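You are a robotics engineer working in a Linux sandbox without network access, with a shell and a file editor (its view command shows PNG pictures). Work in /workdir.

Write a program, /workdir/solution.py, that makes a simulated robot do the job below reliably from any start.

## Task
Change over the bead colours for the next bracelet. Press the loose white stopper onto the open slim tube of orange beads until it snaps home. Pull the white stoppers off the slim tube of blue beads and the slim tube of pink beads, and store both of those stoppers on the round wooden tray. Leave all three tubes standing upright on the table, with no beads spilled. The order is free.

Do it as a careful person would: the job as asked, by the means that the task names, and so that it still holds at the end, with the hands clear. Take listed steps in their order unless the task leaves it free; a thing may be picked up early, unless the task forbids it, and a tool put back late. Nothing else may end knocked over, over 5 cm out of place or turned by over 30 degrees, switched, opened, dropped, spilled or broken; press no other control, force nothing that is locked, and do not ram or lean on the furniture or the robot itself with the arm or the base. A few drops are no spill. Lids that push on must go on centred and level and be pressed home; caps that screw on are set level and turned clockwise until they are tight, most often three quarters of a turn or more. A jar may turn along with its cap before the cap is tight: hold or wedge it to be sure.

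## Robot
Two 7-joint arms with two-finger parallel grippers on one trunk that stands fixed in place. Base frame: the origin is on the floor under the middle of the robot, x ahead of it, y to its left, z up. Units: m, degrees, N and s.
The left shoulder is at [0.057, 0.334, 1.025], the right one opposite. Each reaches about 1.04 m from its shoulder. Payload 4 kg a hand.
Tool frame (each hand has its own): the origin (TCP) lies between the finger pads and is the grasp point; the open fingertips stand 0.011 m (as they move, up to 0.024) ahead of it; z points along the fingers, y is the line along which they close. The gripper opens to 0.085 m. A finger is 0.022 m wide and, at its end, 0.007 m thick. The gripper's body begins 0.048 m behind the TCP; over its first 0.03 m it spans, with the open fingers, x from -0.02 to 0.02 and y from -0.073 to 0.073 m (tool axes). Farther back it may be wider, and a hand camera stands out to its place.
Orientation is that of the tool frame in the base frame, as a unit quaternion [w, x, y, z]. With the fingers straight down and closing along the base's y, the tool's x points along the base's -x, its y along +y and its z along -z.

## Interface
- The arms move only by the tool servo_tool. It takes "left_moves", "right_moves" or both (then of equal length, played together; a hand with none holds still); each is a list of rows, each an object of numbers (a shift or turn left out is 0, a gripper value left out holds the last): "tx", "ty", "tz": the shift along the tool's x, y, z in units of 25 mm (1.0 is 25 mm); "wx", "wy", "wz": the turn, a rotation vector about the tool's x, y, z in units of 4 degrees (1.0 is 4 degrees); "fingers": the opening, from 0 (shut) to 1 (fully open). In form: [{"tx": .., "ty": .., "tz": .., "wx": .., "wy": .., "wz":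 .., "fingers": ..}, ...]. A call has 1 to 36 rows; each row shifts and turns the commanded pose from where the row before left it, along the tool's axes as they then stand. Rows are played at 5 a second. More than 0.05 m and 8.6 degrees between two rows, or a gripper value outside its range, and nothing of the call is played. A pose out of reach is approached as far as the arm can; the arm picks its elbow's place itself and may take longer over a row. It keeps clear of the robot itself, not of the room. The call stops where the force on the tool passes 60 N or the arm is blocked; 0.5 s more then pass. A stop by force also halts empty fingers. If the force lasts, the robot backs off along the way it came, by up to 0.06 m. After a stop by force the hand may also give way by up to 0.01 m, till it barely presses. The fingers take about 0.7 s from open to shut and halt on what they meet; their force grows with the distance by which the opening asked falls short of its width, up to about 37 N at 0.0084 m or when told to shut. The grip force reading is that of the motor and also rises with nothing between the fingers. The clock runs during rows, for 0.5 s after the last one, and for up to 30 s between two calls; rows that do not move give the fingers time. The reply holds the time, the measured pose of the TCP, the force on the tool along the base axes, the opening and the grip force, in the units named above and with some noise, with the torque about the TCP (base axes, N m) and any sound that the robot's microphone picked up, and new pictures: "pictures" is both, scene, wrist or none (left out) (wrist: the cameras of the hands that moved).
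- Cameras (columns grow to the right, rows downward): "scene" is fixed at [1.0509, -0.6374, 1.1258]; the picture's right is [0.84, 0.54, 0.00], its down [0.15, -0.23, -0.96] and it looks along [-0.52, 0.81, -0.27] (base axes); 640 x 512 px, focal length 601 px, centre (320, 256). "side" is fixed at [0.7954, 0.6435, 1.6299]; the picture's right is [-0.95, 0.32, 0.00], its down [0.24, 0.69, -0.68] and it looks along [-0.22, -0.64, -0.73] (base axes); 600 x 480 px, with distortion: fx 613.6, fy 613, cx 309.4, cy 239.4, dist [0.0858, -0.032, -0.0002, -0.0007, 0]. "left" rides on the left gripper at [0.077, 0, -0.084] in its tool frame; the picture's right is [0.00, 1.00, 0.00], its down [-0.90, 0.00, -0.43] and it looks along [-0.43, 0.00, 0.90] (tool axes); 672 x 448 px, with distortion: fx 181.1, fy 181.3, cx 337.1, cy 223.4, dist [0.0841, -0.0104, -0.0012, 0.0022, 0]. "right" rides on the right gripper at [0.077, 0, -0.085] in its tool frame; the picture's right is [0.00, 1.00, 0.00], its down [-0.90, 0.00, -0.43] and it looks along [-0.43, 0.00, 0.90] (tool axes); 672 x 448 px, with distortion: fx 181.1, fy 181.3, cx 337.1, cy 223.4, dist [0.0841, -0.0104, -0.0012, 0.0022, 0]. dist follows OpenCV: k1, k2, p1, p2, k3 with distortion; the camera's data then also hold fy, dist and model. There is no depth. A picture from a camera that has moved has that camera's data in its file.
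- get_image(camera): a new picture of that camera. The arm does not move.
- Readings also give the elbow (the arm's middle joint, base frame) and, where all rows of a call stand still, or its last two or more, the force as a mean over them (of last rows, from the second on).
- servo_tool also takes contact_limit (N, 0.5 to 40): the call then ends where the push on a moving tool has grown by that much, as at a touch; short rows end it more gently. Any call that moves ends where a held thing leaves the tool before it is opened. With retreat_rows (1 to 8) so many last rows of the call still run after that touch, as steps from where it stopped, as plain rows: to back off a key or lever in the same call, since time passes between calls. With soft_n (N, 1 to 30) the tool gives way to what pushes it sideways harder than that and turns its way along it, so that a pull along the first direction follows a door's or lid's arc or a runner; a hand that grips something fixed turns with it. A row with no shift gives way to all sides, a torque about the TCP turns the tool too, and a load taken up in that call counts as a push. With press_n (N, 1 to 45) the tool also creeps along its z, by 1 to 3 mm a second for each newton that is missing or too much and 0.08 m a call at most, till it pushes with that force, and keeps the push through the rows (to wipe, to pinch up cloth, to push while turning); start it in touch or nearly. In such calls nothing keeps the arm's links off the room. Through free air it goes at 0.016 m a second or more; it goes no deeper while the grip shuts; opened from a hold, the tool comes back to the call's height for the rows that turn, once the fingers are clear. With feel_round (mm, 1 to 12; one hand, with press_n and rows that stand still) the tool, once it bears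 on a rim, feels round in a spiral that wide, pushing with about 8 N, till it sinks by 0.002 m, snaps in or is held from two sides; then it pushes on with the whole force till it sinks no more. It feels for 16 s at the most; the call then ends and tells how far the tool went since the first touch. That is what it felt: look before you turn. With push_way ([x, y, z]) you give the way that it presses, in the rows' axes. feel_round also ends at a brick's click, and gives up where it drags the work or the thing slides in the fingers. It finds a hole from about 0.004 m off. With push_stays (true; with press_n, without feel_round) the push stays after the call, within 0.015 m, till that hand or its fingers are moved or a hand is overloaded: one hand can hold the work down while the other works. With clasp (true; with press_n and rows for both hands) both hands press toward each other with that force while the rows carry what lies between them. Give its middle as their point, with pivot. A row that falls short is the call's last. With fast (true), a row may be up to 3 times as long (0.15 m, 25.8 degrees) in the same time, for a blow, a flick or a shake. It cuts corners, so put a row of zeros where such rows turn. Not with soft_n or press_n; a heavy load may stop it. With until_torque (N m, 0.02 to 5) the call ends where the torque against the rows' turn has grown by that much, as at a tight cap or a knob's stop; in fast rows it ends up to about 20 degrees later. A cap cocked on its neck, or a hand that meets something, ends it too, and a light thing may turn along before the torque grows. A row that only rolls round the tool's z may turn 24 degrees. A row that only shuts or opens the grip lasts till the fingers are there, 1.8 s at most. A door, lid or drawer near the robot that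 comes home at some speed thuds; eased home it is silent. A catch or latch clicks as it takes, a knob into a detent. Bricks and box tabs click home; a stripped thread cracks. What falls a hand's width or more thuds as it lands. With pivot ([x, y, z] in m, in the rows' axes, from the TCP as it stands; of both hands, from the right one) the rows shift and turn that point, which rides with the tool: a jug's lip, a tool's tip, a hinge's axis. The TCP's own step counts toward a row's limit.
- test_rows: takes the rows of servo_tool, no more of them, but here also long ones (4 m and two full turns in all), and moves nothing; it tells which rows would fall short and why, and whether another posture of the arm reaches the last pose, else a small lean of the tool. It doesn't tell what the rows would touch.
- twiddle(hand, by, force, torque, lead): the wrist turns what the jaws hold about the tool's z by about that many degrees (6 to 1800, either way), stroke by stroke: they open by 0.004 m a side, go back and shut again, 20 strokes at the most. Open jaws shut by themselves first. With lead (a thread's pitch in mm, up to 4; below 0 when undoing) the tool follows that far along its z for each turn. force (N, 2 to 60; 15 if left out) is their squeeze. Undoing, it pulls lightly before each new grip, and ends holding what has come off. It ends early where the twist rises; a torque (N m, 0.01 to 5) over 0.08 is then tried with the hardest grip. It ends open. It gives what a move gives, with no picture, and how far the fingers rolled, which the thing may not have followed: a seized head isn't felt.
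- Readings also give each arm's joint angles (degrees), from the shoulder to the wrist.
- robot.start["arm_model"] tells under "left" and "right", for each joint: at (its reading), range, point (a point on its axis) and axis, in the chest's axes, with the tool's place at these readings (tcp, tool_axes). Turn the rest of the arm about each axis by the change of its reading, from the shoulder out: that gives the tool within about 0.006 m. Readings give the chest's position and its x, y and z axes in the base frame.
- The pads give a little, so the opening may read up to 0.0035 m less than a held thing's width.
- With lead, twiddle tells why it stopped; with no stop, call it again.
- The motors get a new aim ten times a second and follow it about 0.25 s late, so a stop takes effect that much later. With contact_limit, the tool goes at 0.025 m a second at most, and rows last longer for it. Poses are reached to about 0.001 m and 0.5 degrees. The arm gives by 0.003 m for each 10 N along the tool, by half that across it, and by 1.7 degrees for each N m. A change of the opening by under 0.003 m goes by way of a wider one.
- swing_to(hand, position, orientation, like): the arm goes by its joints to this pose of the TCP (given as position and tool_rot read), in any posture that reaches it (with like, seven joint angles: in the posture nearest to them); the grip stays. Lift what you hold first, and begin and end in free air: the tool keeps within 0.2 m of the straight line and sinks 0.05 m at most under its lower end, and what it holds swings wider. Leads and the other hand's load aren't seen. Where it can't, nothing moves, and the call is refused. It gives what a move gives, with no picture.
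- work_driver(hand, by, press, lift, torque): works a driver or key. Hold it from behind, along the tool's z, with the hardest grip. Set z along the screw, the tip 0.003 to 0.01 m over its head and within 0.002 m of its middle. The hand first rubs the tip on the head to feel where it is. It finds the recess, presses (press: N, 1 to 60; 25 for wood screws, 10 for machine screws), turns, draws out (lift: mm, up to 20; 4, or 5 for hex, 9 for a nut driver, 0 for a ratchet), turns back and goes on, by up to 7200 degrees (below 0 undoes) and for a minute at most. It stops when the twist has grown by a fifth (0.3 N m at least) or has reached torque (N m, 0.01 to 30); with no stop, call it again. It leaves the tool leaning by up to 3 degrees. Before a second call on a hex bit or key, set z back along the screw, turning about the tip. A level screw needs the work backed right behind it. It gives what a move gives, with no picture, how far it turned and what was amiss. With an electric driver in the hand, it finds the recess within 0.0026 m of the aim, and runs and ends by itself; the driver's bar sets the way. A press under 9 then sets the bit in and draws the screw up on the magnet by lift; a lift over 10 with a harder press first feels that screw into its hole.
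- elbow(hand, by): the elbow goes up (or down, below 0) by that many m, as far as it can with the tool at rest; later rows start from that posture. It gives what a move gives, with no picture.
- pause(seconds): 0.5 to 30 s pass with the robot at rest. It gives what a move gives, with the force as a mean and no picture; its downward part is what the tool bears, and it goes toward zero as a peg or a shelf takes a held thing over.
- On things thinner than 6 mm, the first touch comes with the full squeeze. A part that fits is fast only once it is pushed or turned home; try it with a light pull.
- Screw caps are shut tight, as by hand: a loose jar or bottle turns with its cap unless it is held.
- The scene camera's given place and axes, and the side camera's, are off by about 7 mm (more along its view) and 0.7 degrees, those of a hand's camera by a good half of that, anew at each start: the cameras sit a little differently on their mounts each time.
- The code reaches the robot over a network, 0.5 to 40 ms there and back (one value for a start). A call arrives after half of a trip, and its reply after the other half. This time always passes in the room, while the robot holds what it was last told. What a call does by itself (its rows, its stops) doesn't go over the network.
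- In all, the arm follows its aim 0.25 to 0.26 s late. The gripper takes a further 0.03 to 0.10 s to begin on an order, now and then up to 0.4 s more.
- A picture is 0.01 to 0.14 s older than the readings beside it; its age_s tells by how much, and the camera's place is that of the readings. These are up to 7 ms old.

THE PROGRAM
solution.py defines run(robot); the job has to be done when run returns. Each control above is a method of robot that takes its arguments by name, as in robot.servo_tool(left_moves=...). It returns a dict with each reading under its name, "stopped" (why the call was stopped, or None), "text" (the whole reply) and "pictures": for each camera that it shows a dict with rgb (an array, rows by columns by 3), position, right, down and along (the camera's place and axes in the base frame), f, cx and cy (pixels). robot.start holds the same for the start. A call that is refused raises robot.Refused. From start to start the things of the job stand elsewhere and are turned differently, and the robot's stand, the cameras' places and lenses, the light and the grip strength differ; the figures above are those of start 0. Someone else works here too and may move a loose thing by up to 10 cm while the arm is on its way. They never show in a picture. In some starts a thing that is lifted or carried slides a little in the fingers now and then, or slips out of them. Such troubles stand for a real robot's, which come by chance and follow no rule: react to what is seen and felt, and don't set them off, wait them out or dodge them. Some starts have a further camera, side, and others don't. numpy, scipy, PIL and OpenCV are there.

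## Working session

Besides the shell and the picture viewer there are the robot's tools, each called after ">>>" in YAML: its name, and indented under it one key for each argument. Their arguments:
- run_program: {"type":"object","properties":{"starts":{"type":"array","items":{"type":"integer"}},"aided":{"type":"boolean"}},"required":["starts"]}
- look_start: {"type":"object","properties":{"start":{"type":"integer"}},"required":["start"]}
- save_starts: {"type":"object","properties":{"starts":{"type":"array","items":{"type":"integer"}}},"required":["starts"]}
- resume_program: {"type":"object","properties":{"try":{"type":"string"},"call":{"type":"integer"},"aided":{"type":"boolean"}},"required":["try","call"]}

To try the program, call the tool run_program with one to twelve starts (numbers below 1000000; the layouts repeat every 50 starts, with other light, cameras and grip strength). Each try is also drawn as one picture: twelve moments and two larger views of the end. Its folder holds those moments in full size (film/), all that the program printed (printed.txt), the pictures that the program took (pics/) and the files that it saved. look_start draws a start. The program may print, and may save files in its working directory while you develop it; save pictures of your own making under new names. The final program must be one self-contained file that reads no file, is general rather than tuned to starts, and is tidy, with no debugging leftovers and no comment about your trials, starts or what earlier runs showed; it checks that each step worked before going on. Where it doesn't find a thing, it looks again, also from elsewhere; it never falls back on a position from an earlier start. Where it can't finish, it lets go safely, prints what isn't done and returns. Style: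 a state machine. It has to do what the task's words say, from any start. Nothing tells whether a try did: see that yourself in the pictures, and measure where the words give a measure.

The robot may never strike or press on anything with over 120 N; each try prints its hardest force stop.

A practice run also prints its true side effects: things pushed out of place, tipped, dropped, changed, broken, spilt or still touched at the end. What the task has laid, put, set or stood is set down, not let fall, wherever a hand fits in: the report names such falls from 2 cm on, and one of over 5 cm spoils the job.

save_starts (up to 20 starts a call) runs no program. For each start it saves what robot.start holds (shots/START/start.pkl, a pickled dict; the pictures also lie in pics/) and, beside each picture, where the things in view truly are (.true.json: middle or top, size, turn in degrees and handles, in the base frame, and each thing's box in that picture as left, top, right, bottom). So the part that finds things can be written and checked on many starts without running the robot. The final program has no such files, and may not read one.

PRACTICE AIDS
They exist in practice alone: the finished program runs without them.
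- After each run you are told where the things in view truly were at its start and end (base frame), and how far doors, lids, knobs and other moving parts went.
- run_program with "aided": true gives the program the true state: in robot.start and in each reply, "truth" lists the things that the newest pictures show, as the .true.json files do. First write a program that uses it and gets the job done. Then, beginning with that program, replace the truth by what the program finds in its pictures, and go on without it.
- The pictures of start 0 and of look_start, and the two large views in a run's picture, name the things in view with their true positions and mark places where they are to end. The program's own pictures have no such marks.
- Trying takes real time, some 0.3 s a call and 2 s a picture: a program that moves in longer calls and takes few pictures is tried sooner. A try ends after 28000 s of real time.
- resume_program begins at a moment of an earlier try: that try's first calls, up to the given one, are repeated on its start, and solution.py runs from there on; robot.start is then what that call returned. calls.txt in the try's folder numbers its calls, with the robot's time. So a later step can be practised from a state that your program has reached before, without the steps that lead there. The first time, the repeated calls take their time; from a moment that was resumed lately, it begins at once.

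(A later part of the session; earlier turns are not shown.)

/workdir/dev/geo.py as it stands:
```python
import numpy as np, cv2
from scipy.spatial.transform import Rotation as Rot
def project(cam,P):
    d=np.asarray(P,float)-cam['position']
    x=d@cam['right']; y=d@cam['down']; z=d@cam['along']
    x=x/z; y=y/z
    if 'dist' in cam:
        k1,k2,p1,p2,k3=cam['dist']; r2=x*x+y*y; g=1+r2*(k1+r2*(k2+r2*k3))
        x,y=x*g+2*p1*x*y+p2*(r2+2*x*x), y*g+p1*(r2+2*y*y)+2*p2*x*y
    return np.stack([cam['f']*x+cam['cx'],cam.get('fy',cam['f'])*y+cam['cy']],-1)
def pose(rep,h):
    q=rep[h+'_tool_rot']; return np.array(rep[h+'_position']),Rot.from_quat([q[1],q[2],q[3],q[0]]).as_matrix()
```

```bash
cd /workdir; ls; ls dev; wc -l dev/*.py; cat dev/p1_geometry.py
```

```text
dev
pics
runs
shots
solution.py
start0
a_head.py
a_machine.py
base.py
e1.py
e2.py
e3.py
e4.py
env.py
geo.py
layouts.json
logs.py
m1.png
m2.png
mk_aided.sh
mont.py
p1_geometry.py
p2_plan.py
p3_rig.py
show.py
study.py
summ.py
t_bias.py
t_cal.py
t_col.py
t_plan.py
t_route.py
t_see.py
t_spread.py
t_tube.py
v1_view.py
v2_tubes.py
   23 dev/a_head.py
  175 dev/a_machine.py
   66 dev/base.py
   26 dev/e1.py
   37 dev/e2.py
   28 dev/e3.py
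  129 dev/e4.py
   37 dev/env.py
   12 dev/geo.py
   19 dev/logs.py
   13 dev/mont.py
  168 dev/p1_geometry.py
  176 dev/p2_plan.py
  180 dev/p3_rig.py
   11 dev/show.py
  110 dev/study.py
   26 dev/summ.py
   20 dev/t_bias.py
   12 dev/t_cal.py
   15 dev/t_col.py
   23 dev/t_plan.py
   23 dev/t_route.py
   12 dev/t_see.py
   11 dev/t_spread.py
   31 dev/t_tube.py
   72 dev/v1_view.py
   65 dev/v2_tubes.py
 1520 total
"""Change over the bead colours: stopper the orange tube, open the blue and the pink one.

One hand holds a tube low down while the other presses or pulls its stopper.
A pose is (x, y, z, heading, lean): the TCP's place, the compass direction of the
fingers and their angle from straight down, with the hand camera on the upper side.
"""
import itertools
import math
from collections import Counter

import cv2
import numpy as np
from scipy import ndimage
from scipy.optimize import minimize
from scipy.spatial.transform import Rotation

# ------------------------------------------------------------------ sizes (m, degrees, N)

TABLE = 0.760
TUBE_R, TUBE_H = 0.0095, 0.080
HEAD_R, HEAD_H, PLUG_H = 0.010, 0.009, 0.005
TRAY_R, TRAY_RIM, TRAY_FLOOR = 0.070, 0.012, 0.004
MOUTH = TABLE + TUBE_H
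COLOURS = ("orange", "blue", "pink")

HANDS = ("left", "right")
OTHER = {"left": "right", "right": "left"}
SIDE = {"left": 1.0, "right": -1.0}
SHOULDER = {hand: np.array([0.058, 0.334 * SIDE[hand], 1.025]) for hand in HANDS}
WRIST_BACK, ARM_SPAN = 0.3095, 0.727
FULL_OPENING, HOLD_OPENING, PINCH_OPENING, RELEASE_OPENING = 0.085, 0.046, 0.038, 0.029
HOVER_Z = 0.94
UP = np.array([0.0, 0.0, 1.0])


# ------------------------------------------------------------------ poses and paths

def unit(heading):
    """Level unit vector of a heading."""
    a = np.radians(heading)
    return np.stack([np.cos(a), np.sin(a), np.zeros_like(a)], -1)


def axes(pose):
    """Tool axes (as columns) of one pose or of an array of poses."""
    ahead, lean = unit(pose[..., 3]), np.radians(pose[..., 4])[..., None]
    x = ahead * np.cos(lean) + UP * np.sin(lean)
    z = ahead * np.sin(lean) - UP * np.cos(lean)
    return np.stack([x, np.cross(z, x), z], -1)


def shifted(pose, by):
    return pose + np.append(by, [0.0, 0.0])


def pose_with(tool_point, place, heading, lean):
    """The pose that puts a point of the tool frame at a place."""
    pose = np.array([*place, heading, lean], float)
    return shifted(pose, -axes(pose) @ tool_point)


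def hold_pose(xy, heading, lean):
    """The pads round the lower half of a tube."""
    return pose_with([0.0, 0.0, 0.013], [*xy, TABLE + 0.037], heading, lean)


def pinch_pose(xy, z, heading, lean):
    """The pads' lowest corners at height z, on either side of a stopper's head."""
    return pose_with([-0.011, 0.0, 0.024], np.append(xy, z) + 0.001 * unit(heading), heading, lean)


def lane(pose, back, up=0.0, farther=0.0):
    """The way in to a pose: hovering above everything, just short of it, and there."""
    near = shifted(pose, up * UP - back * axes(pose)[:, 2])
    hover = shifted(near, (HOVER_Z - near[2]) * UP - farther * unit(pose[3]))
    return np.array([hover, near, pose])


def steps(way, stride, turn=7.0):
    """The poses along a way, after its first, at most a stride and a turn apart."""
    poses = []
    for a, b in zip(way[:-1], way[1:]):
        count = max(np.linalg.norm(b[:3] - a[:3]) / stride, np.linalg.norm(b[3:] - a[3:]) / turn, 1)
        poses.extend(np.linspace(a, b, math.ceil(count) + 1)[1:])
    return np.array(poses)


def padded(poses, before, total):
    """The same poses, standing still before and after, so many in all."""
    return poses[np.clip(np.arange(total) - before, 0, len(poses) - 1)]


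# ------------------------------------------------------------------ the shape of hand and arm

def fingertip(opening):
    """How far the fingertips stand ahead of the TCP."""
    return math.sqrt(0.0575 ** 2 - (opening / 2 - 0.0057) ** 2) - 0.033


def hand_boxes(opening):
    """Low and high corners, in the tool frame, of the boxes that make up a hand."""
    half, tip = opening / 2, fingertip(opening)
    boxes = np.array([  # x from, x to, half width, z from, z to
        (-0.017, 0.017, max(0.066, half + 0.031), -0.095, tip - 0.040),  # linkage
        (-0.011, 0.011, half + 0.0075, tip - 0.0375, tip),               # pads
        (-0.008, 0.008, half + 0.014, tip - 0.045, tip - 0.005),         # fingers
        (-0.053, -0.030, 0.020, -0.120, -0.070),                         # plug box
        (0.060, 0.097, 0.014, -0.112, -0.076),                           # camera
        (0.035, 0.070, 0.007, -0.125, -0.095),                           # its bracket
        (0.030, 0.077, 0.047, -0.162, -0.128)])                          # sensor bar
    return boxes[:, [0, 2, 3]] * [1, -1, 1], boxes[:, [1, 2, 4]]


def wrist_of(poses):
    return poses[..., :3] - WRIST_BACK * axes(poses)[..., 2]


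def spare_reach(hand, poses):
    """How much farther out (or in) the arm could bring its wrist."""
    span = np.linalg.norm(wrist_of(poses) - SHOULDER[hand], axis=-1)
    return np.minimum(ARM_SPAN - span, span - 0.25)


def rod_distance(points, a, b):
    along = (b - a)[..., None, :]
    offset = points - a[..., None, :]
    share = np.clip((offset * along).sum(-1) / (along ** 2).sum(-1), 0, 1)
    return np.linalg.norm(offset - share[..., None] * along, axis=-1)


def distance_to_arm(hand, poses, opening, points):
    """Distance of each point from the hand and forearm, for each pose."""
    turn = axes(poses)
    local = (points - poses[:, None, :3]) @ turn
    low, high = hand_boxes(opening)
    out = np.maximum(low - local[:, :, None], local[:, :, None] - high)
    knuckle = np.array([opening / 2 + 0.030, fingertip(opening) - 0.046])
    normal = np.array([knuckle[1] + 0.064, 0.066 - knuckle[0]])
    slope = (np.abs(local[..., 1]) - knuckle[0]) * normal[0] + (local[..., 2] - knuckle[1]) * normal[1]
    out[:, :, 0, 1] = np.maximum(out[:, :, 0, 1], slope / np.linalg.norm(normal))
    boxes = np.linalg.norm(np.maximum(out, 0), axis=-1) + np.minimum(out.max(-1), 0)
    wrist = wrist_of(poses)
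    body = rod_distance(points, poses[:, :3] - 0.125 * turn[..., 2], wrist) - 0.039
    forearm = rod_distance(points, wrist, SHOULDER[hand][None]) - 0.050
    return np.minimum(boxes.min(-1), np.minimum(body, forearm))


def clearance(hand, poses, opening, balls):
    """For each pose, the least gap to a set of balls (x, y, z, radius)."""
    if not len(balls):
        return np.ones(len(poses))
    return (distance_to_arm(hand, poses, opening, balls[None, :, :3]) - balls[:, 3]).min(-1)


def gap_between_arms(poses):
    """The least gap between the two arms while they pass through their poses together."""
    low, high = hand_boxes(HOLD_OPENING)
    shares = np.array(list(itertools.product((0, 1), (0, 0.5, 1), (0, 1))))
    corners = (low[1:, None] + shares * (high - low)[1:, None]).reshape(-1, 3)
    linkage = [(0, side * y, z) for side in (-1, 1) for y, z in ((0.042, -0.03), (0.056, -0.065))]
    body = [(0, 0, -z) for z in np.linspace(0.125, WRIST_BACK, 6)]
    local = np.vstack([corners, linkage, body])
    radii = np.concatenate([np.zeros(len(corners)), [0.014] * len(linkage), [0.043] * len(body)])
    gaps = []
    for hand in HANDS:
        points = poses[hand][:, None, :3] + local @ axes(poses[hand]).transpose(0, 2, 1)
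        gaps.append((distance_to_arm(OTHER[hand], poses[OTHER[hand]], HOLD_OPENING, points) - radii).min())
    return min(gaps)
```

```bash
cd /workdir; cat dev/p2_plan.py
```

```text
# ------------------------------------------------------------------ what stands on the table

def ring(centre, radius, z, ball, count):
    """Balls round a level circle."""
    places = np.append(centre, z) + radius * unit(np.linspace(0, 360, count, endpoint=False))
    return np.column_stack([places, np.full(count, ball)])


def stopper_ball(xy, floor=TABLE):
    return np.array([[*xy, floor + 0.006, 0.011]])


class Scene:
    """Where the things were last seen."""

    def __init__(self):
        self.tubes = {}
        self.loose = None
        self.tray = None
        self.vase = None
        self.on_tray = np.zeros((0, 2))

    def obstacles(self, but=None):
        """Balls that cover the tubes, the loose stopper and the vase with its needles."""
        balls = [np.zeros((0, 4))]
        for colour, xy in self.tubes.items():
            if colour != but:
                balls.append([[*xy, TABLE + height, 0.011] for height in np.linspace(0.01, 0.081, 6)])
        if self.loose is not None and but != "loose":
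            balls.append(stopper_ball(self.loose))
        if self.vase is not None:
            body = ((0.022, 0.019), (0.046, 0.012), (0.060, 0.012), (0.074, 0.016))
            balls.append([[*self.vase, TABLE + height, radius] for height, radius in body])
            for height in (0.090, 0.108, 0.126):
                balls.append(ring(self.vase, (height - 0.04) / 3, TABLE + height, 0.006, 10))
        return np.vstack(balls)

    def tray_clutter(self):
        """Balls that cover the tray's rim and the low things that lie in it."""
        low = np.column_stack([self.on_tray, np.tile([TABLE + 0.013, 0.004], (len(self.on_tray), 1))])
        return np.vstack([ring(self.tray, TRAY_R - 0.0025, TABLE + TRAY_RIM - 0.003, 0.003, 60), low])


# ------------------------------------------------------------------ choosing the ways in

ENOUGH, AMPLE = 0.012, 0.028


def headings(hand, step=10.0):
    """Headings that suit an arm: from a little outward to well inward."""
    return -SIDE[hand] * np.arange(-40.0, 101.0, step)


def lane_margins(hand, lanes, opening, balls):
    """The least gap along each lane, or -1 where part of it is out of reach."""
    lanes = np.asarray(lanes)
    down = np.linspace(lanes[:, 0], lanes[:, 1], 7, axis=1)
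    inward = np.linspace(lanes[:, 1], lanes[:, 2], 4, axis=1)[:, 1:]
    poses = np.concatenate([down, inward], axis=1)
    reach = spare_reach(hand, poses).min(1)
    margins = np.full(len(lanes), -1.0)
    for chunk in np.array_split(np.flatnonzero(reach > 0), 1 + len(lanes) // 100):
        if len(chunk):
            gaps = clearance(hand, poses[chunk].reshape(-1, 5), opening, balls).reshape(len(chunk), -1)
            margins[chunk] = np.minimum(gaps.min(1), ENOUGH + 0.003 + reach[chunk])
    return margins


def hold_lane(xy, heading, lean):
    return lane(hold_pose(xy, heading, lean), back=0.04, farther=0.05)


def pinch_lane(xy, z, heading, lean):
    return lane(pinch_pose(xy, z, heading, lean), back=0.0, up=0.025)


class Stance:
    """How the two hands stand at a tube: one holds it, the upper one works its stopper."""

    gaps = {}

    def __init__(self, upper, hold, pinch):
        self.upper, self.holder = upper, OTHER[upper]
        self.hold, self.pinch = hold, pinch

    def lanes(self, xy):
        return {self.holder: hold_lane(xy, *self.hold), self.upper: pinch_lane(xy, MOUTH, *self.pinch)}

    def spread(self):
        """The angle between the hands' headings."""
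        return SIDE[self.upper] * (self.hold[0] - self.pinch[0])

    def gap(self):
        """The least gap between the hands, which is the same at any tube."""
        key = self.spread(), self.hold[1], self.pinch[1]
        if key not in Stance.gaps:
            level = Stance("left", (key[0] / 2, key[1]), (-key[0] / 2, key[2])).lanes((0.6, 0.0))
            upper = steps(level["left"], 0.02)
            Stance.gaps[key] = gap_between_arms({"left": upper, "right": padded(level["right"][2:], 0, len(upper))})
        return Stance.gaps[key]

    def margin(self, xy, balls):
        lanes = self.lanes(xy)
        return min(lane_margins(self.holder, [lanes[self.holder]], HOLD_OPENING, balls)[0],
                   lane_margins(self.upper, [lanes[self.upper]], PINCH_OPENING, balls)[0])


def best_stance(xy, upper, balls, pinch_leans=(45.0, 55.0), barred=()):
    """The stance with the most room round a tube, and that room."""
    holder = OTHER[upper]
    holds = [hold for hold in itertools.product(headings(holder), (62.0, 66.0, 70.0))
             if (holder, hold[0]) not in barred]
    pinches = [pinch for pinch in itertools.product(headings(upper), pinch_leans)
               if (upper, pinch[0]) not in barred]
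    hold_room = lane_margins(holder, [hold_lane(xy, *hold) for hold in holds], HOLD_OPENING, balls)
    pinch_room = lane_margins(upper, [pinch_lane(xy, MOUTH, *pinch) for pinch in pinches], PINCH_OPENING, balls)
    best, best_room, best_score = None, -1.0, -1.0
    for i, j in itertools.product(np.flatnonzero(hold_room > 0), np.flatnonzero(pinch_room > 0)):
        stance = Stance(upper, holds[i], pinches[j])
        if 100 <= stance.spread() <= 170:
            room = min(hold_room[i], pinch_room[j], stance.gap() + 0.003, 4 * stance.gap() - 0.02)
            strain = abs(stance.spread() - 130) + max(abs(stance.hold[0]), abs(stance.pinch[0]))
            ease = min(hold_room[i], 0.05) + min(pinch_room[j], 0.05)
            score = min(room, 0.020) + 0.1 * ease - 0.00003 * strain
            if score > best_score:
                best, best_room, best_score = stance, room, score
    return best, best_room


def best_pickup(hand, xy, z, balls, leans=(45.0, 55.0), barred=()):
    """The (heading, lean) with the most room for picking up a stopper, and that room."""
    options = [option for option in itertools.product(headings(hand), leans) if (hand, option[0]) not in barred]
    room = lane_margins(hand, [pinch_lane(xy, z, *option) for option in options], PINCH_OPENING, balls)
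    strain = np.array([abs(heading + 50 * SIDE[hand]) + abs(lean - 55) for heading, lean in options])
    best = np.argmax(np.minimum(room, AMPLE) - 0.00003 * strain)
    return options[best], room[best]


def best_tray_lane(hand, scene, hang, leans, more_to_come):
    """The way in to a free spot of the tray, that spot, and the room there.

    With another stopper to come, the spot is the first of the best pair of spots.
    """
    clutter, tall = scene.tray_clutter(), scene.obstacles()
    grid = np.arange(-0.048, 0.049, 0.006)
    spots = scene.tray + np.array([xy for xy in itertools.product(grid, grid) if math.hypot(*xy) < 0.05])
    edges = np.vstack([clutter, tall[tall[:, 2] < TABLE + 0.03]])
    free = (np.linalg.norm(spots[:, None] - edges[:, :2], axis=-1) - edges[:, 3]).min(1) - HEAD_R
    lanes, rooms, kept = [], [], []
    for spot, around in zip(spots[free > 0.003], free[free > 0.003]):
        poses = np.array([pinch_pose(spot, TABLE + TRAY_FLOOR + hang, *option)
                          for option in itertools.product(headings(hand, 7.0), leans)])
        poses = poses[spare_reach(hand, poses) > 0]
        if not len(poses):
            continue
        room = np.minimum(clearance(hand, poses, RELEASE_OPENING, tall),
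                          2 * clearance(hand, poses, RELEASE_OPENING, clutter) + 0.003)
        order = np.argsort(-room)[:4]
        options = [lane(pose, back, 0.02) for pose in poses[order] for back in (0.0, 0.05)]
        room = np.minimum(np.repeat(room[order], 2), lane_margins(hand, options, RELEASE_OPENING, tall))
        lanes.append(options[room.argmax()])
        rooms.append(min(room.max(), around + 0.006))
        kept.append(spot)
    if not kept:
        return None, None, -1.0
    rooms = np.array(rooms)
    best = rooms.argmax()
    if more_to_come:
        balls = np.vstack([stopper_ball(spot, TABLE + TRAY_FLOOR) for spot in kept])
        past = distance_to_arm(hand, np.array(lanes)[:, 2], RELEASE_OPENING, balls[None, :, :3]) - balls[:, 3]
        apart = np.linalg.norm(balls[:, None, :2] - balls[:, :2], axis=-1) - 2 * HEAD_R
        second = np.minimum(np.minimum(2 * past + 0.003, apart), rooms[:, None]).max(0)
        best = (np.minimum(rooms, second) + 0.1 * (rooms + second)).argmax()
    return lanes[best], kept[best], rooms[best]
```

```bash
cd /workdir; cat dev/p3_rig.py
```

```text
# ------------------------------------------------------------------ driving the arms

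class Setback(Exception):
    """A step did not go as planned."""


LOOKOUT = {hand: np.array([0.47, 0.24 * SIDE[hand], 0.97, -42.0 * SIDE[hand], 48.0]) for hand in HANDS}
ASIDE = {hand: np.array([0.44, 0.42 * SIDE[hand], 0.98, -10.0 * SIDE[hand], 25.0]) for hand in HANDS}
POSTURE = [-30.0, 35.0, -40.0, 110.0, 0.0, 0.0, 0.0]
FAST, STEADY, SLOW, CREEP = 0.040, 0.022, 0.008, 0.0015  # strides of one row
ROW_KEYS = ("tx", "ty", "tz", "wx", "wy", "wz")


class Rig:
    """The two arms, with the pose that each was last told to take."""

    def __init__(self, robot):
        self.robot = robot
        self.reading = dict(robot.start)
        self.aim, self.pose = {}, {}
        for hand in HANDS:
            self.adopt(hand)

    def measured(self, hand):
        w, x, y, z = self.reading[f"{hand}_tool_rot"]
        return np.array(self.reading[f"{hand}_position"]), Rotation.from_quat([x, y, z, w]).as_matrix()

    def adopt(self, hand):
        """Go on from where the hand really is."""
        position, turn = self.aim[hand] = self.measured(hand)
        heading = math.degrees(math.atan2(turn[0, 1], -turn[1, 1]))
        lean = math.degrees(math.atan2(turn[2, 0], -turn[2, 2]))
        self.pose[hand] = np.array([*position, heading, lean])

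    def settle(self, hand, pose):
        self.pose[hand], self.aim[hand] = pose, (pose[:3], axes(pose))

    def width(self, hand):
        return self.reading[f"{hand}_width"]

    def heard(self, sound):
        return any(sound in line for line in self.reading["text"].splitlines() if line.startswith("heard"))

    def rows(self, hand, poses):
        position, turn = self.aim[hand]
        rows = []
        for pose in poses:
            shift = turn.T @ (pose[:3] - position) / 0.025
            spin = np.degrees(Rotation.from_matrix(turn.T @ axes(pose)).as_rotvec()) / 4
            rows.append(dict(zip(ROW_KEYS, map(float, [*shift, *spin]))))
            position, turn = pose[:3], axes(pose)
        return rows

    def play(self, paths, openings=None, **options):
        """Play the hands' poses together; the reason is returned if that was cut short."""
        total = max(map(len, paths.values()))
        for first in range(0, total, 36):
            parts = {hand: padded(poses, 0, total)[first:first + 36] for hand, poses in paths.items()}
            moves = {f"{hand}_moves": self.rows(hand, part) for hand, part in parts.items()}
            for hand, opening in (openings or {}).items():
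                moves[f"{hand}_moves"][0]["fingers"] = opening / FULL_OPENING
            self.reading.update(self.robot.servo_tool(**moves, **options))
            stopped = self.reading["stopped"]
            for hand, part in parts.items():
                self.settle(hand, part[-1])
                if stopped or "press_n" in options:
                    self.adopt(hand)
            if stopped:
                return stopped
        return None

    def follow(self, paths, openings=None):
        """Play the hands' poses and make sure that they got there."""
        for tolerance in (0.003, 0.003, 0.008):
            stopped = self.play(paths, openings)
            if stopped:
                raise Setback(stopped)
            goals = {hand: poses[-1] for hand, poses in paths.items()
                     if np.linalg.norm(self.measured(hand)[0] - poses[-1, :3]) > tolerance}
            if not goals:
                return
            for hand in goals:
                self.adopt(hand)
            paths, openings = {hand: steps([self.pose[hand], goal], SLOW) for hand, goal in goals.items()}, None
        raise Setback("an arm fell short")

    def move(self, ways, stride, openings=None):
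        """Take each hand through its poses in straight lines."""
        self.follow({hand: steps([self.pose[hand], *way], stride) for hand, way in ways.items()}, openings)

    def grip(self, hand, *openings):
        """Set the fingers to one opening after another; the last width is returned."""
        rows = [{"fingers": opening / FULL_OPENING} for opening in openings]
        self.reading.update(self.robot.servo_tool(**{f"{hand}_moves": rows}))
        if self.reading["stopped"]:
            self.adopt(hand)
        return self.width(hand)

    def swing(self, hand, pose):
        """Bring an arm to a pose by its joints, into the working posture if it can."""
        x, y, z, w = map(float, Rotation.from_matrix(axes(pose)).as_quat())
        goal = {"hand": hand, "position": pose[:3].tolist(), "orientation": [w, x, y, z]}
        for posture in ({"like": POSTURE}, {}):
            try:
                self.reading.update(self.robot.swing_to(**goal, **posture))
            except self.robot.Refused:
                continue
            if not self.reading["stopped"]:
                self.settle(hand, pose)
                return True
            self.adopt(hand)
        return False

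    def out_of_reach(self, paths, ways):
        """The hands that could not take their paths and then go through their ways with some roll to spare."""
        moves = {}
        for hand in HANDS:
            kept = np.linspace(0, len(paths[hand]) - 1, 14).round().astype(int)
            onward = np.vstack([paths[hand][-1:], *ways.get(hand, [])])
            rolls = [{"wz": 3.0 * (hand in ways)}, {"wz": -6.0 * (hand in ways)}]
            poses = np.vstack([paths[hand][kept], padded(onward, 0, 1 + max(map(len, ways.values())))])
            moves[f"{hand}_moves"] = self.rows(hand, poses) + rolls
        text = self.robot.test_rows(**moves)["text"]
        return [hand for hand in HANDS if f"{hand} hand would fall short" in text]

    def route(self, goals):
        """Paths for both hands to their goals that keep the arms apart, or None."""
        idle = [hand for hand in HANDS if hand not in goals]
        ends = {hand: np.array([self.pose[hand], goals.get(hand, ASIDE[hand])]) for hand in HANDS}
        needed = min(0.025, gap_between_arms(ends) - 0.002)
        for detour, parked in itertools.product(([], ["right"], ["left"], HANDS), ([], idle)):
            paths = {}
            for hand in HANDS:
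                goal = goals.get(hand, ASIDE[hand] if hand in parked else self.pose[hand])
                paths[hand] = steps([self.pose[hand], *[ASIDE[hand]] * (hand in detour), goal], FAST)
            if min(spare_reach(hand, paths[hand]).min() for hand in HANDS) < -0.01:
                continue
            for wait, late in itertools.product((0, 4, 8, 16), HANDS):
                total = max(len(paths[late]) + wait, len(paths[OTHER[late]]))
                timed = {hand: padded(np.vstack([self.pose[hand], paths[hand]]), wait * (hand == late), total + 1)[1:]
                         for hand in HANDS}
                if gap_between_arms(timed) > needed:
                    return timed
        return None

    def travel(self, goals, openings=None):
        """Cross above the table to hovering poses."""
        paths = self.route(goals)
        if paths is None:
            raise Setback("the arms are in each other's way")
        self.follow(paths, openings)

    def unwind(self, hand, goal):
        """Swing an arm, high above the table, into a fresh posture over a goal."""
        def lofted(pose):
            inward = SHOULDER[hand][:2] - wrist_of(pose)[:2]
            pull = np.clip(0.07 - spare_reach(hand, pose), 0, 0.07) / np.linalg.norm(inward)
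            return shifted(pose, [*(pull * inward), HOVER_Z + 0.08 - pose[2]])

        self.travel({OTHER[hand]: ASIDE[OTHER[hand]]})
        self.play({hand: steps([self.pose[hand], lofted(self.pose[hand])], FAST)})
        self.swing(hand, lofted(goal))

    def go_over(self, ways, openings=None):
        """Bring hands to the tops of their ways, if they can go through them and back; else name those that can't."""
        goals = {hand: way[0] for hand, way in ways.items()}
        there_and_back = {hand: np.vstack([way[1:], way[-2::-1]]) for hand, way in ways.items()}
        for may_unwind in (True, False):
            paths = self.route(goals)
            if paths is None:
                return list(ways)
            short = self.out_of_reach(paths, there_and_back)
            if not short:
                self.follow(paths, openings)
                break
            for hand in short * may_unwind:
                self.unwind(hand, goals.get(hand, ASIDE[hand]))
        return short
```

```bash
cd /workdir; cat dev/v1_view.py dev/v2_tubes.py; cat dev/env.py dev/logs.py
```

```text
# ------------------------------------------------------------------ pictures

def pick(image, pixels):
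    """The image's values at fractional pixels; zero outside it."""
    flat = pixels.reshape(-1, 2).astype(np.float32)
    grid = np.resize(flat, (-(-len(flat) // 1024), 1024, 2))
    values = cv2.remap(image, grid, None, cv2.INTER_LINEAR).reshape(-1, *image.shape[2:])
    return values[:len(flat)].reshape(*pixels.shape[:-1], *image.shape[2:])


def polish(cost, start, step, tolerance):
    """A nearby minimum of a cost, and the cost there."""
    simplex = np.vstack([start, start + np.diag(np.broadcast_to(step, len(start)))])
    result = minimize(cost, start, method="Nelder-Mead",
                      options={"initial_simplex": simplex, "xatol": tolerance, "fatol": math.inf})
    return result.x, result.fun


class View:
    """A picture with its camera; colours are scaled so that the table top is white."""

    def __init__(self, picture, offset=(0.0, 0.0, 0.0)):
        self.turn = np.column_stack([picture["right"], picture["down"], picture["along"]])
        self.position = picture["position"] + self.turn @ offset
        self.focal = np.array([picture["f"], picture.get("fy", picture["f"])])
        self.centre = np.array([picture["cx"], picture["cy"]])
        self.lens = np.array(picture.get("dist", [0.0] * 5), float)
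        rgb = picture["rgb"].astype(np.float32)
        area = np.array(list(itertools.product(np.arange(0.55, 1.0, 0.01), np.arange(-0.5, 0.5, 0.01), [TABLE])))
        samples = pick(rgb, self.project(area))
        samples = samples[samples.min(1) > 0.45 * np.percentile(rgb.min(2), 90)]
        self.rgb = rgb / np.median(samples if len(samples) else rgb.reshape(-1, 3), axis=0).astype(np.float32)
        self.grey = self.rgb.mean(2)

    def project(self, points):
        """The pixels at which points show; those out of sight fall outside the picture."""
        local = (points - self.position) @ self.turn
        x, y = np.moveaxis(local[..., :2] / np.maximum(local[..., 2:], 1e-6), -1, 0).clip(-2.2, 2.2)
        k1, k2, p1, p2, k3 = self.lens
        r2 = np.minimum(x * x + y * y, 4.84)
        gain = 1 + r2 * (k1 + r2 * (k2 + r2 * k3))
        bent = np.stack([x * gain + 2 * p1 * x * y + p2 * (r2 + 2 * x * x),
                         y * gain + 2 * p2 * x * y + p1 * (r2 + 2 * y * y)], -1)
        return np.where(local[..., 2:] > 0.01, bent * self.focal + self.centre, -99.0)


def camera_offset(picture, tcp, turn, opening):
    """Where a hand camera really sits, in its own axes, from how it shows the finger pads."""
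    half, tip = opening / 2, fingertip(opening)
    back, inner, outer = tip - 0.0375, half + 0.0015, half + 0.0075
    edges = np.array([  # from, to, and the way from the darker to the lighter side
        [(0.011, outer, back + 0.002), (0.011, outer, tip - 0.012), (0, -1, 0)],
        [(0.011, inner, back + 0.002), (0.011, inner, tip - 0.002), (0, 1, 0)],
        [(0.011, inner + 0.001, back), (0.011, outer - 0.001, back), (0, 0, 1)],
        [(0.009, half, tip), (-0.009, half, tip), (0, -1, 0)],
        [(-0.011, half, tip - 0.002), (-0.011, half, back + 0.002), (0, -1, 0)]])
    edges = np.concatenate([edges, edges * [1, -1, 1]])
    along = np.linspace(edges[:, 0], edges[:, 1], 12)
    sides = tcp + np.array([along + 0.0006 * edges[:, 2], along - 0.0006 * edges[:, 2]]) @ turn.T
    view = View(picture)
    shade = cv2.GaussianBlur(np.log(view.grey + 0.1), (0, 0), 0.7)

    def mismatch(offsets):
        lighter, darker = pick(shade, view.project(sides[:, None] - (offsets @ view.turn.T)[:, None, None]))
        return -(lighter - darker).mean((1, 2))

    across = np.arange(-0.009, 0.0091, 0.001)
    offsets = np.array(list(itertools.product(across, across, np.arange(-0.012, 0.0121, 0.003))))
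    offset, cost = polish(lambda offset: mismatch(offset[None])[0], offsets[mismatch(offsets).argmin()], 0.001, 5e-5)
    return offset, -cost


# ------------------------------------------------------------------ finding the tubes

BEADS = {"orange": (0.81, 0.52, 0.37), "blue": (0.37, 0.46, 0.66), "pink": (0.74, 0.49, 0.60)}
BEADS_R = 0.007


def grid_round(centre, reach, step):
    """The points of a square grid that lie within reach of a centre."""
    line = np.arange(-reach, reach + step / 2, step)
    offsets = np.stack(np.meshgrid(line, line), -1).reshape(-1, 2)
    return centre + offsets[np.linalg.norm(offsets, axis=1) <= reach]


def at_height(xy, z):
    return np.concatenate([xy, np.full((*xy.shape[:-1], 1), z)], -1)


def dye(view, colour):
    """How strongly each pixel shows a colour's hue: 0 for grey or another hue, 1 for that colour."""
    tint = np.array(colour, np.float32) - np.mean(colour, dtype=np.float32)
    along = view.rgb @ tint / (tint @ tint)
    aside = view.rgb @ np.cross(tint, np.ones(3, np.float32)) / (tint @ tint * 3 ** 0.5)
    return np.clip(along - 2.5 * np.maximum(np.abs(aside) - 0.1, 0), 0, 1.2).astype(np.float32)


def column_contrast(view, image, xy, gap):
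    """The step in an image across the left, right, foot and top of a bead column at each place."""
    outline = np.array([  # bearing from the side that faces the camera, height
        [(90, height) for height in (0.004, 0.010, 0.016, 0.022, 0.028)],
        [(-90, height) for height in (0.004, 0.010, 0.016, 0.022, 0.028)],
        [(bearing, 0.0037) for bearing in (-50, -25, 0, 25, 50)],
        [(bearing, 0.033) for bearing in (140, 160, 180, 200, 220)]])
    to_camera = view.position[:2] - xy
    outward = unit(np.degrees(np.arctan2(to_camera[:, 1], to_camera[:, 0]))[:, None, None] + outline[..., 0])
    edge = at_height(xy, TABLE)[:, None, None] + outline[..., 1:] * UP + BEADS_R * outward
    across = gap * (outward + np.array([0, 0, -1, 2.5])[:, None, None] * UP)
    return (pick(image, view.project(edge - across)) - pick(image, view.project(edge + across))).mean(-1)


def find_tube(views, colour, centre, reach, barred=()):
    """The place within reach that looks most like a tube of that colour, and its score in each view."""
    images = [dye(view, BEADS[colour]) for view in views]
    places = grid_round(centre, reach, 0.0025)
    tinted = np.max([pick(image, view.project(at_height(places, TABLE + 0.015)))
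                     for view, image in zip(views, images)], 0) > 0.3
    for place in barred:
        tinted &= np.linalg.norm(places - place, axis=1) > 0.03
    places = places[tinted]
    if not len(places):
        return None, np.zeros(len(views))

    def scores(xy):
        contrast = np.array([column_contrast(view, image, xy, 0.0035) for view, image in zip(views, images)])
        return np.maximum(contrast.min(-1) + contrast.mean(-1), 0) / 2

    best = places[scores(places).sum(0).argmax()]
    score = scores(best[None])[:, 0]
    clear = [(view, image) for view, image, value in zip(views, images, score) if value >= 0.6 * score.max()]

    def blur(xy):
        return -sum(column_contrast(view, image, xy[None], 0.0014)[0, :3].sum() for view, image in clear)

    return polish(blur, best, 0.001, 1e-4)[0], score
from logs import *
from geo import pose as toolpose
import time, json, sys
PIX=0.0; PAD_IN=0.0015; PAD_OUT=0.0075
def use(*names):
    src=''.join(open('/workdir/dev/%s.py'%n).read() for n in names)
    return compile(src,'+'.join(names),'exec')
np.set_printoptions(precision=1,suppress=True,linewidth=200)
def allruns(pat='*'):
    return [d.split('/')[-2] for d in sorted(glob.glob('/workdir/runs/%s/log.pkl'%pat)) if int(d.split('/')[-2][:3])>=6]
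LAY=json.load(open('/workdir/dev/layouts.json'))
_cache={}
def views(run,G):
    """pictures of a run with calibrated View objects and the true tube places"""
    import os
    P=pics(run); off={}
    for p in P:
        if p['name'] in ('left','right') and p['name'] not in off:
            t,R=toolpose(p['reading'],p['name']); off[p['name']]=G['camera_offset'](p['cam'],t,R,p['reading'][p['name']+'_width'])[0]
    lay=LAY[str(int(run.split('start')[1])%50)]; tubes={c:np.array(lay['tubes'][c[0]]) for c in G['COLOURS']}; tray=np.array(lay['tray'][:2])
    for p in P:
        p['view']=G['View'](p['cam'],off.get(p['name'],np.zeros(3)))
        for t in p['truth']:
            if t['name']=='seed bead tube':
                c=min(tubes,key=lambda c:np.linalg.norm(tubes[c]-t['centre'][:2])); tubes={**tubes,c:np.array(t['centre'][:2])}
            if t['name']=='round wooden tray': tray=np.array(t['centre'][:2])
        p['tubes']=tubes; p['tray']=tray; p['run']=run
        p['stoppers']=[(np.array(t['centre']),t['tilt']) for t in p['truth'] if t['name']=='bead tube stopper']
    return P
def crop(view,P,half,S,img=None):
    u=view.project(np.array(P,float)); x0,y0=int(round(u[0]))-half,int(round(u[1]))-half
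    img=(view.rgb*190).clip(0,255).astype(np.uint8) if img is None else img
    M=np.float32([[S,0,-(x0-.5)*S-.5],[0,S,-(y0-.5)*S-.5]])
    im=cv2.warpAffine(img,M,(2*half*S,2*half*S),flags=cv2.INTER_CUBIC)
    def mark(pts,col=(255,0,0),r=1):
        for q in view.project(np.array(pts,float)).reshape(-1,2): cv2.circle(im,tuple(int(round(v)) for v in M@[q[0],q[1],1]),r,col,-1)
    return im,mark
import pickle, glob, cv2, numpy as np
def load(run):
    return pickle.load(open(glob.glob('/workdir/runs/%s*/log.pkl'%run)[0],'rb'))
def pics(run):
    out=[]; reading={}
    for i,(tag,name,kw,rep) in enumerate(load(run)):
        if name!='test_rows': reading={**reading,**{k:v for k,v in rep.items() if k.startswith(('left_','right_','time'))}}
        if name=='get_image': out.append(dict(i=i,tag=tag,name=kw['camera'],cam=rep['pictures'][kw['camera']],truth=rep.get('truth',[]),reading=reading))
    return out
def sheet(ims,out,cols,labels=None,scale=1.0):
    h=max(i.shape[0] for i in ims); w=max(i.shape[1] for i in ims); rows=(len(ims)+cols-1)//cols
    M=np.zeros((rows*h,cols*w,3),np.uint8)
    for k,i in enumerate(ims):
        r,c=divmod(k,cols)
        if i.ndim==2: i=np.dstack([i]*3)
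        M[r*h:r*h+i.shape[0],c*w:c*w+i.shape[1]]=i
        if labels: cv2.putText(M,labels[k],(c*w+3,r*h+13),0,0.45,(255,0,0),1)
    if scale!=1: M=cv2.resize(M,None,fx=scale,fy=scale,interpolation=cv2.INTER_AREA)
    cv2.imwrite(out,M[...,::-1])
```

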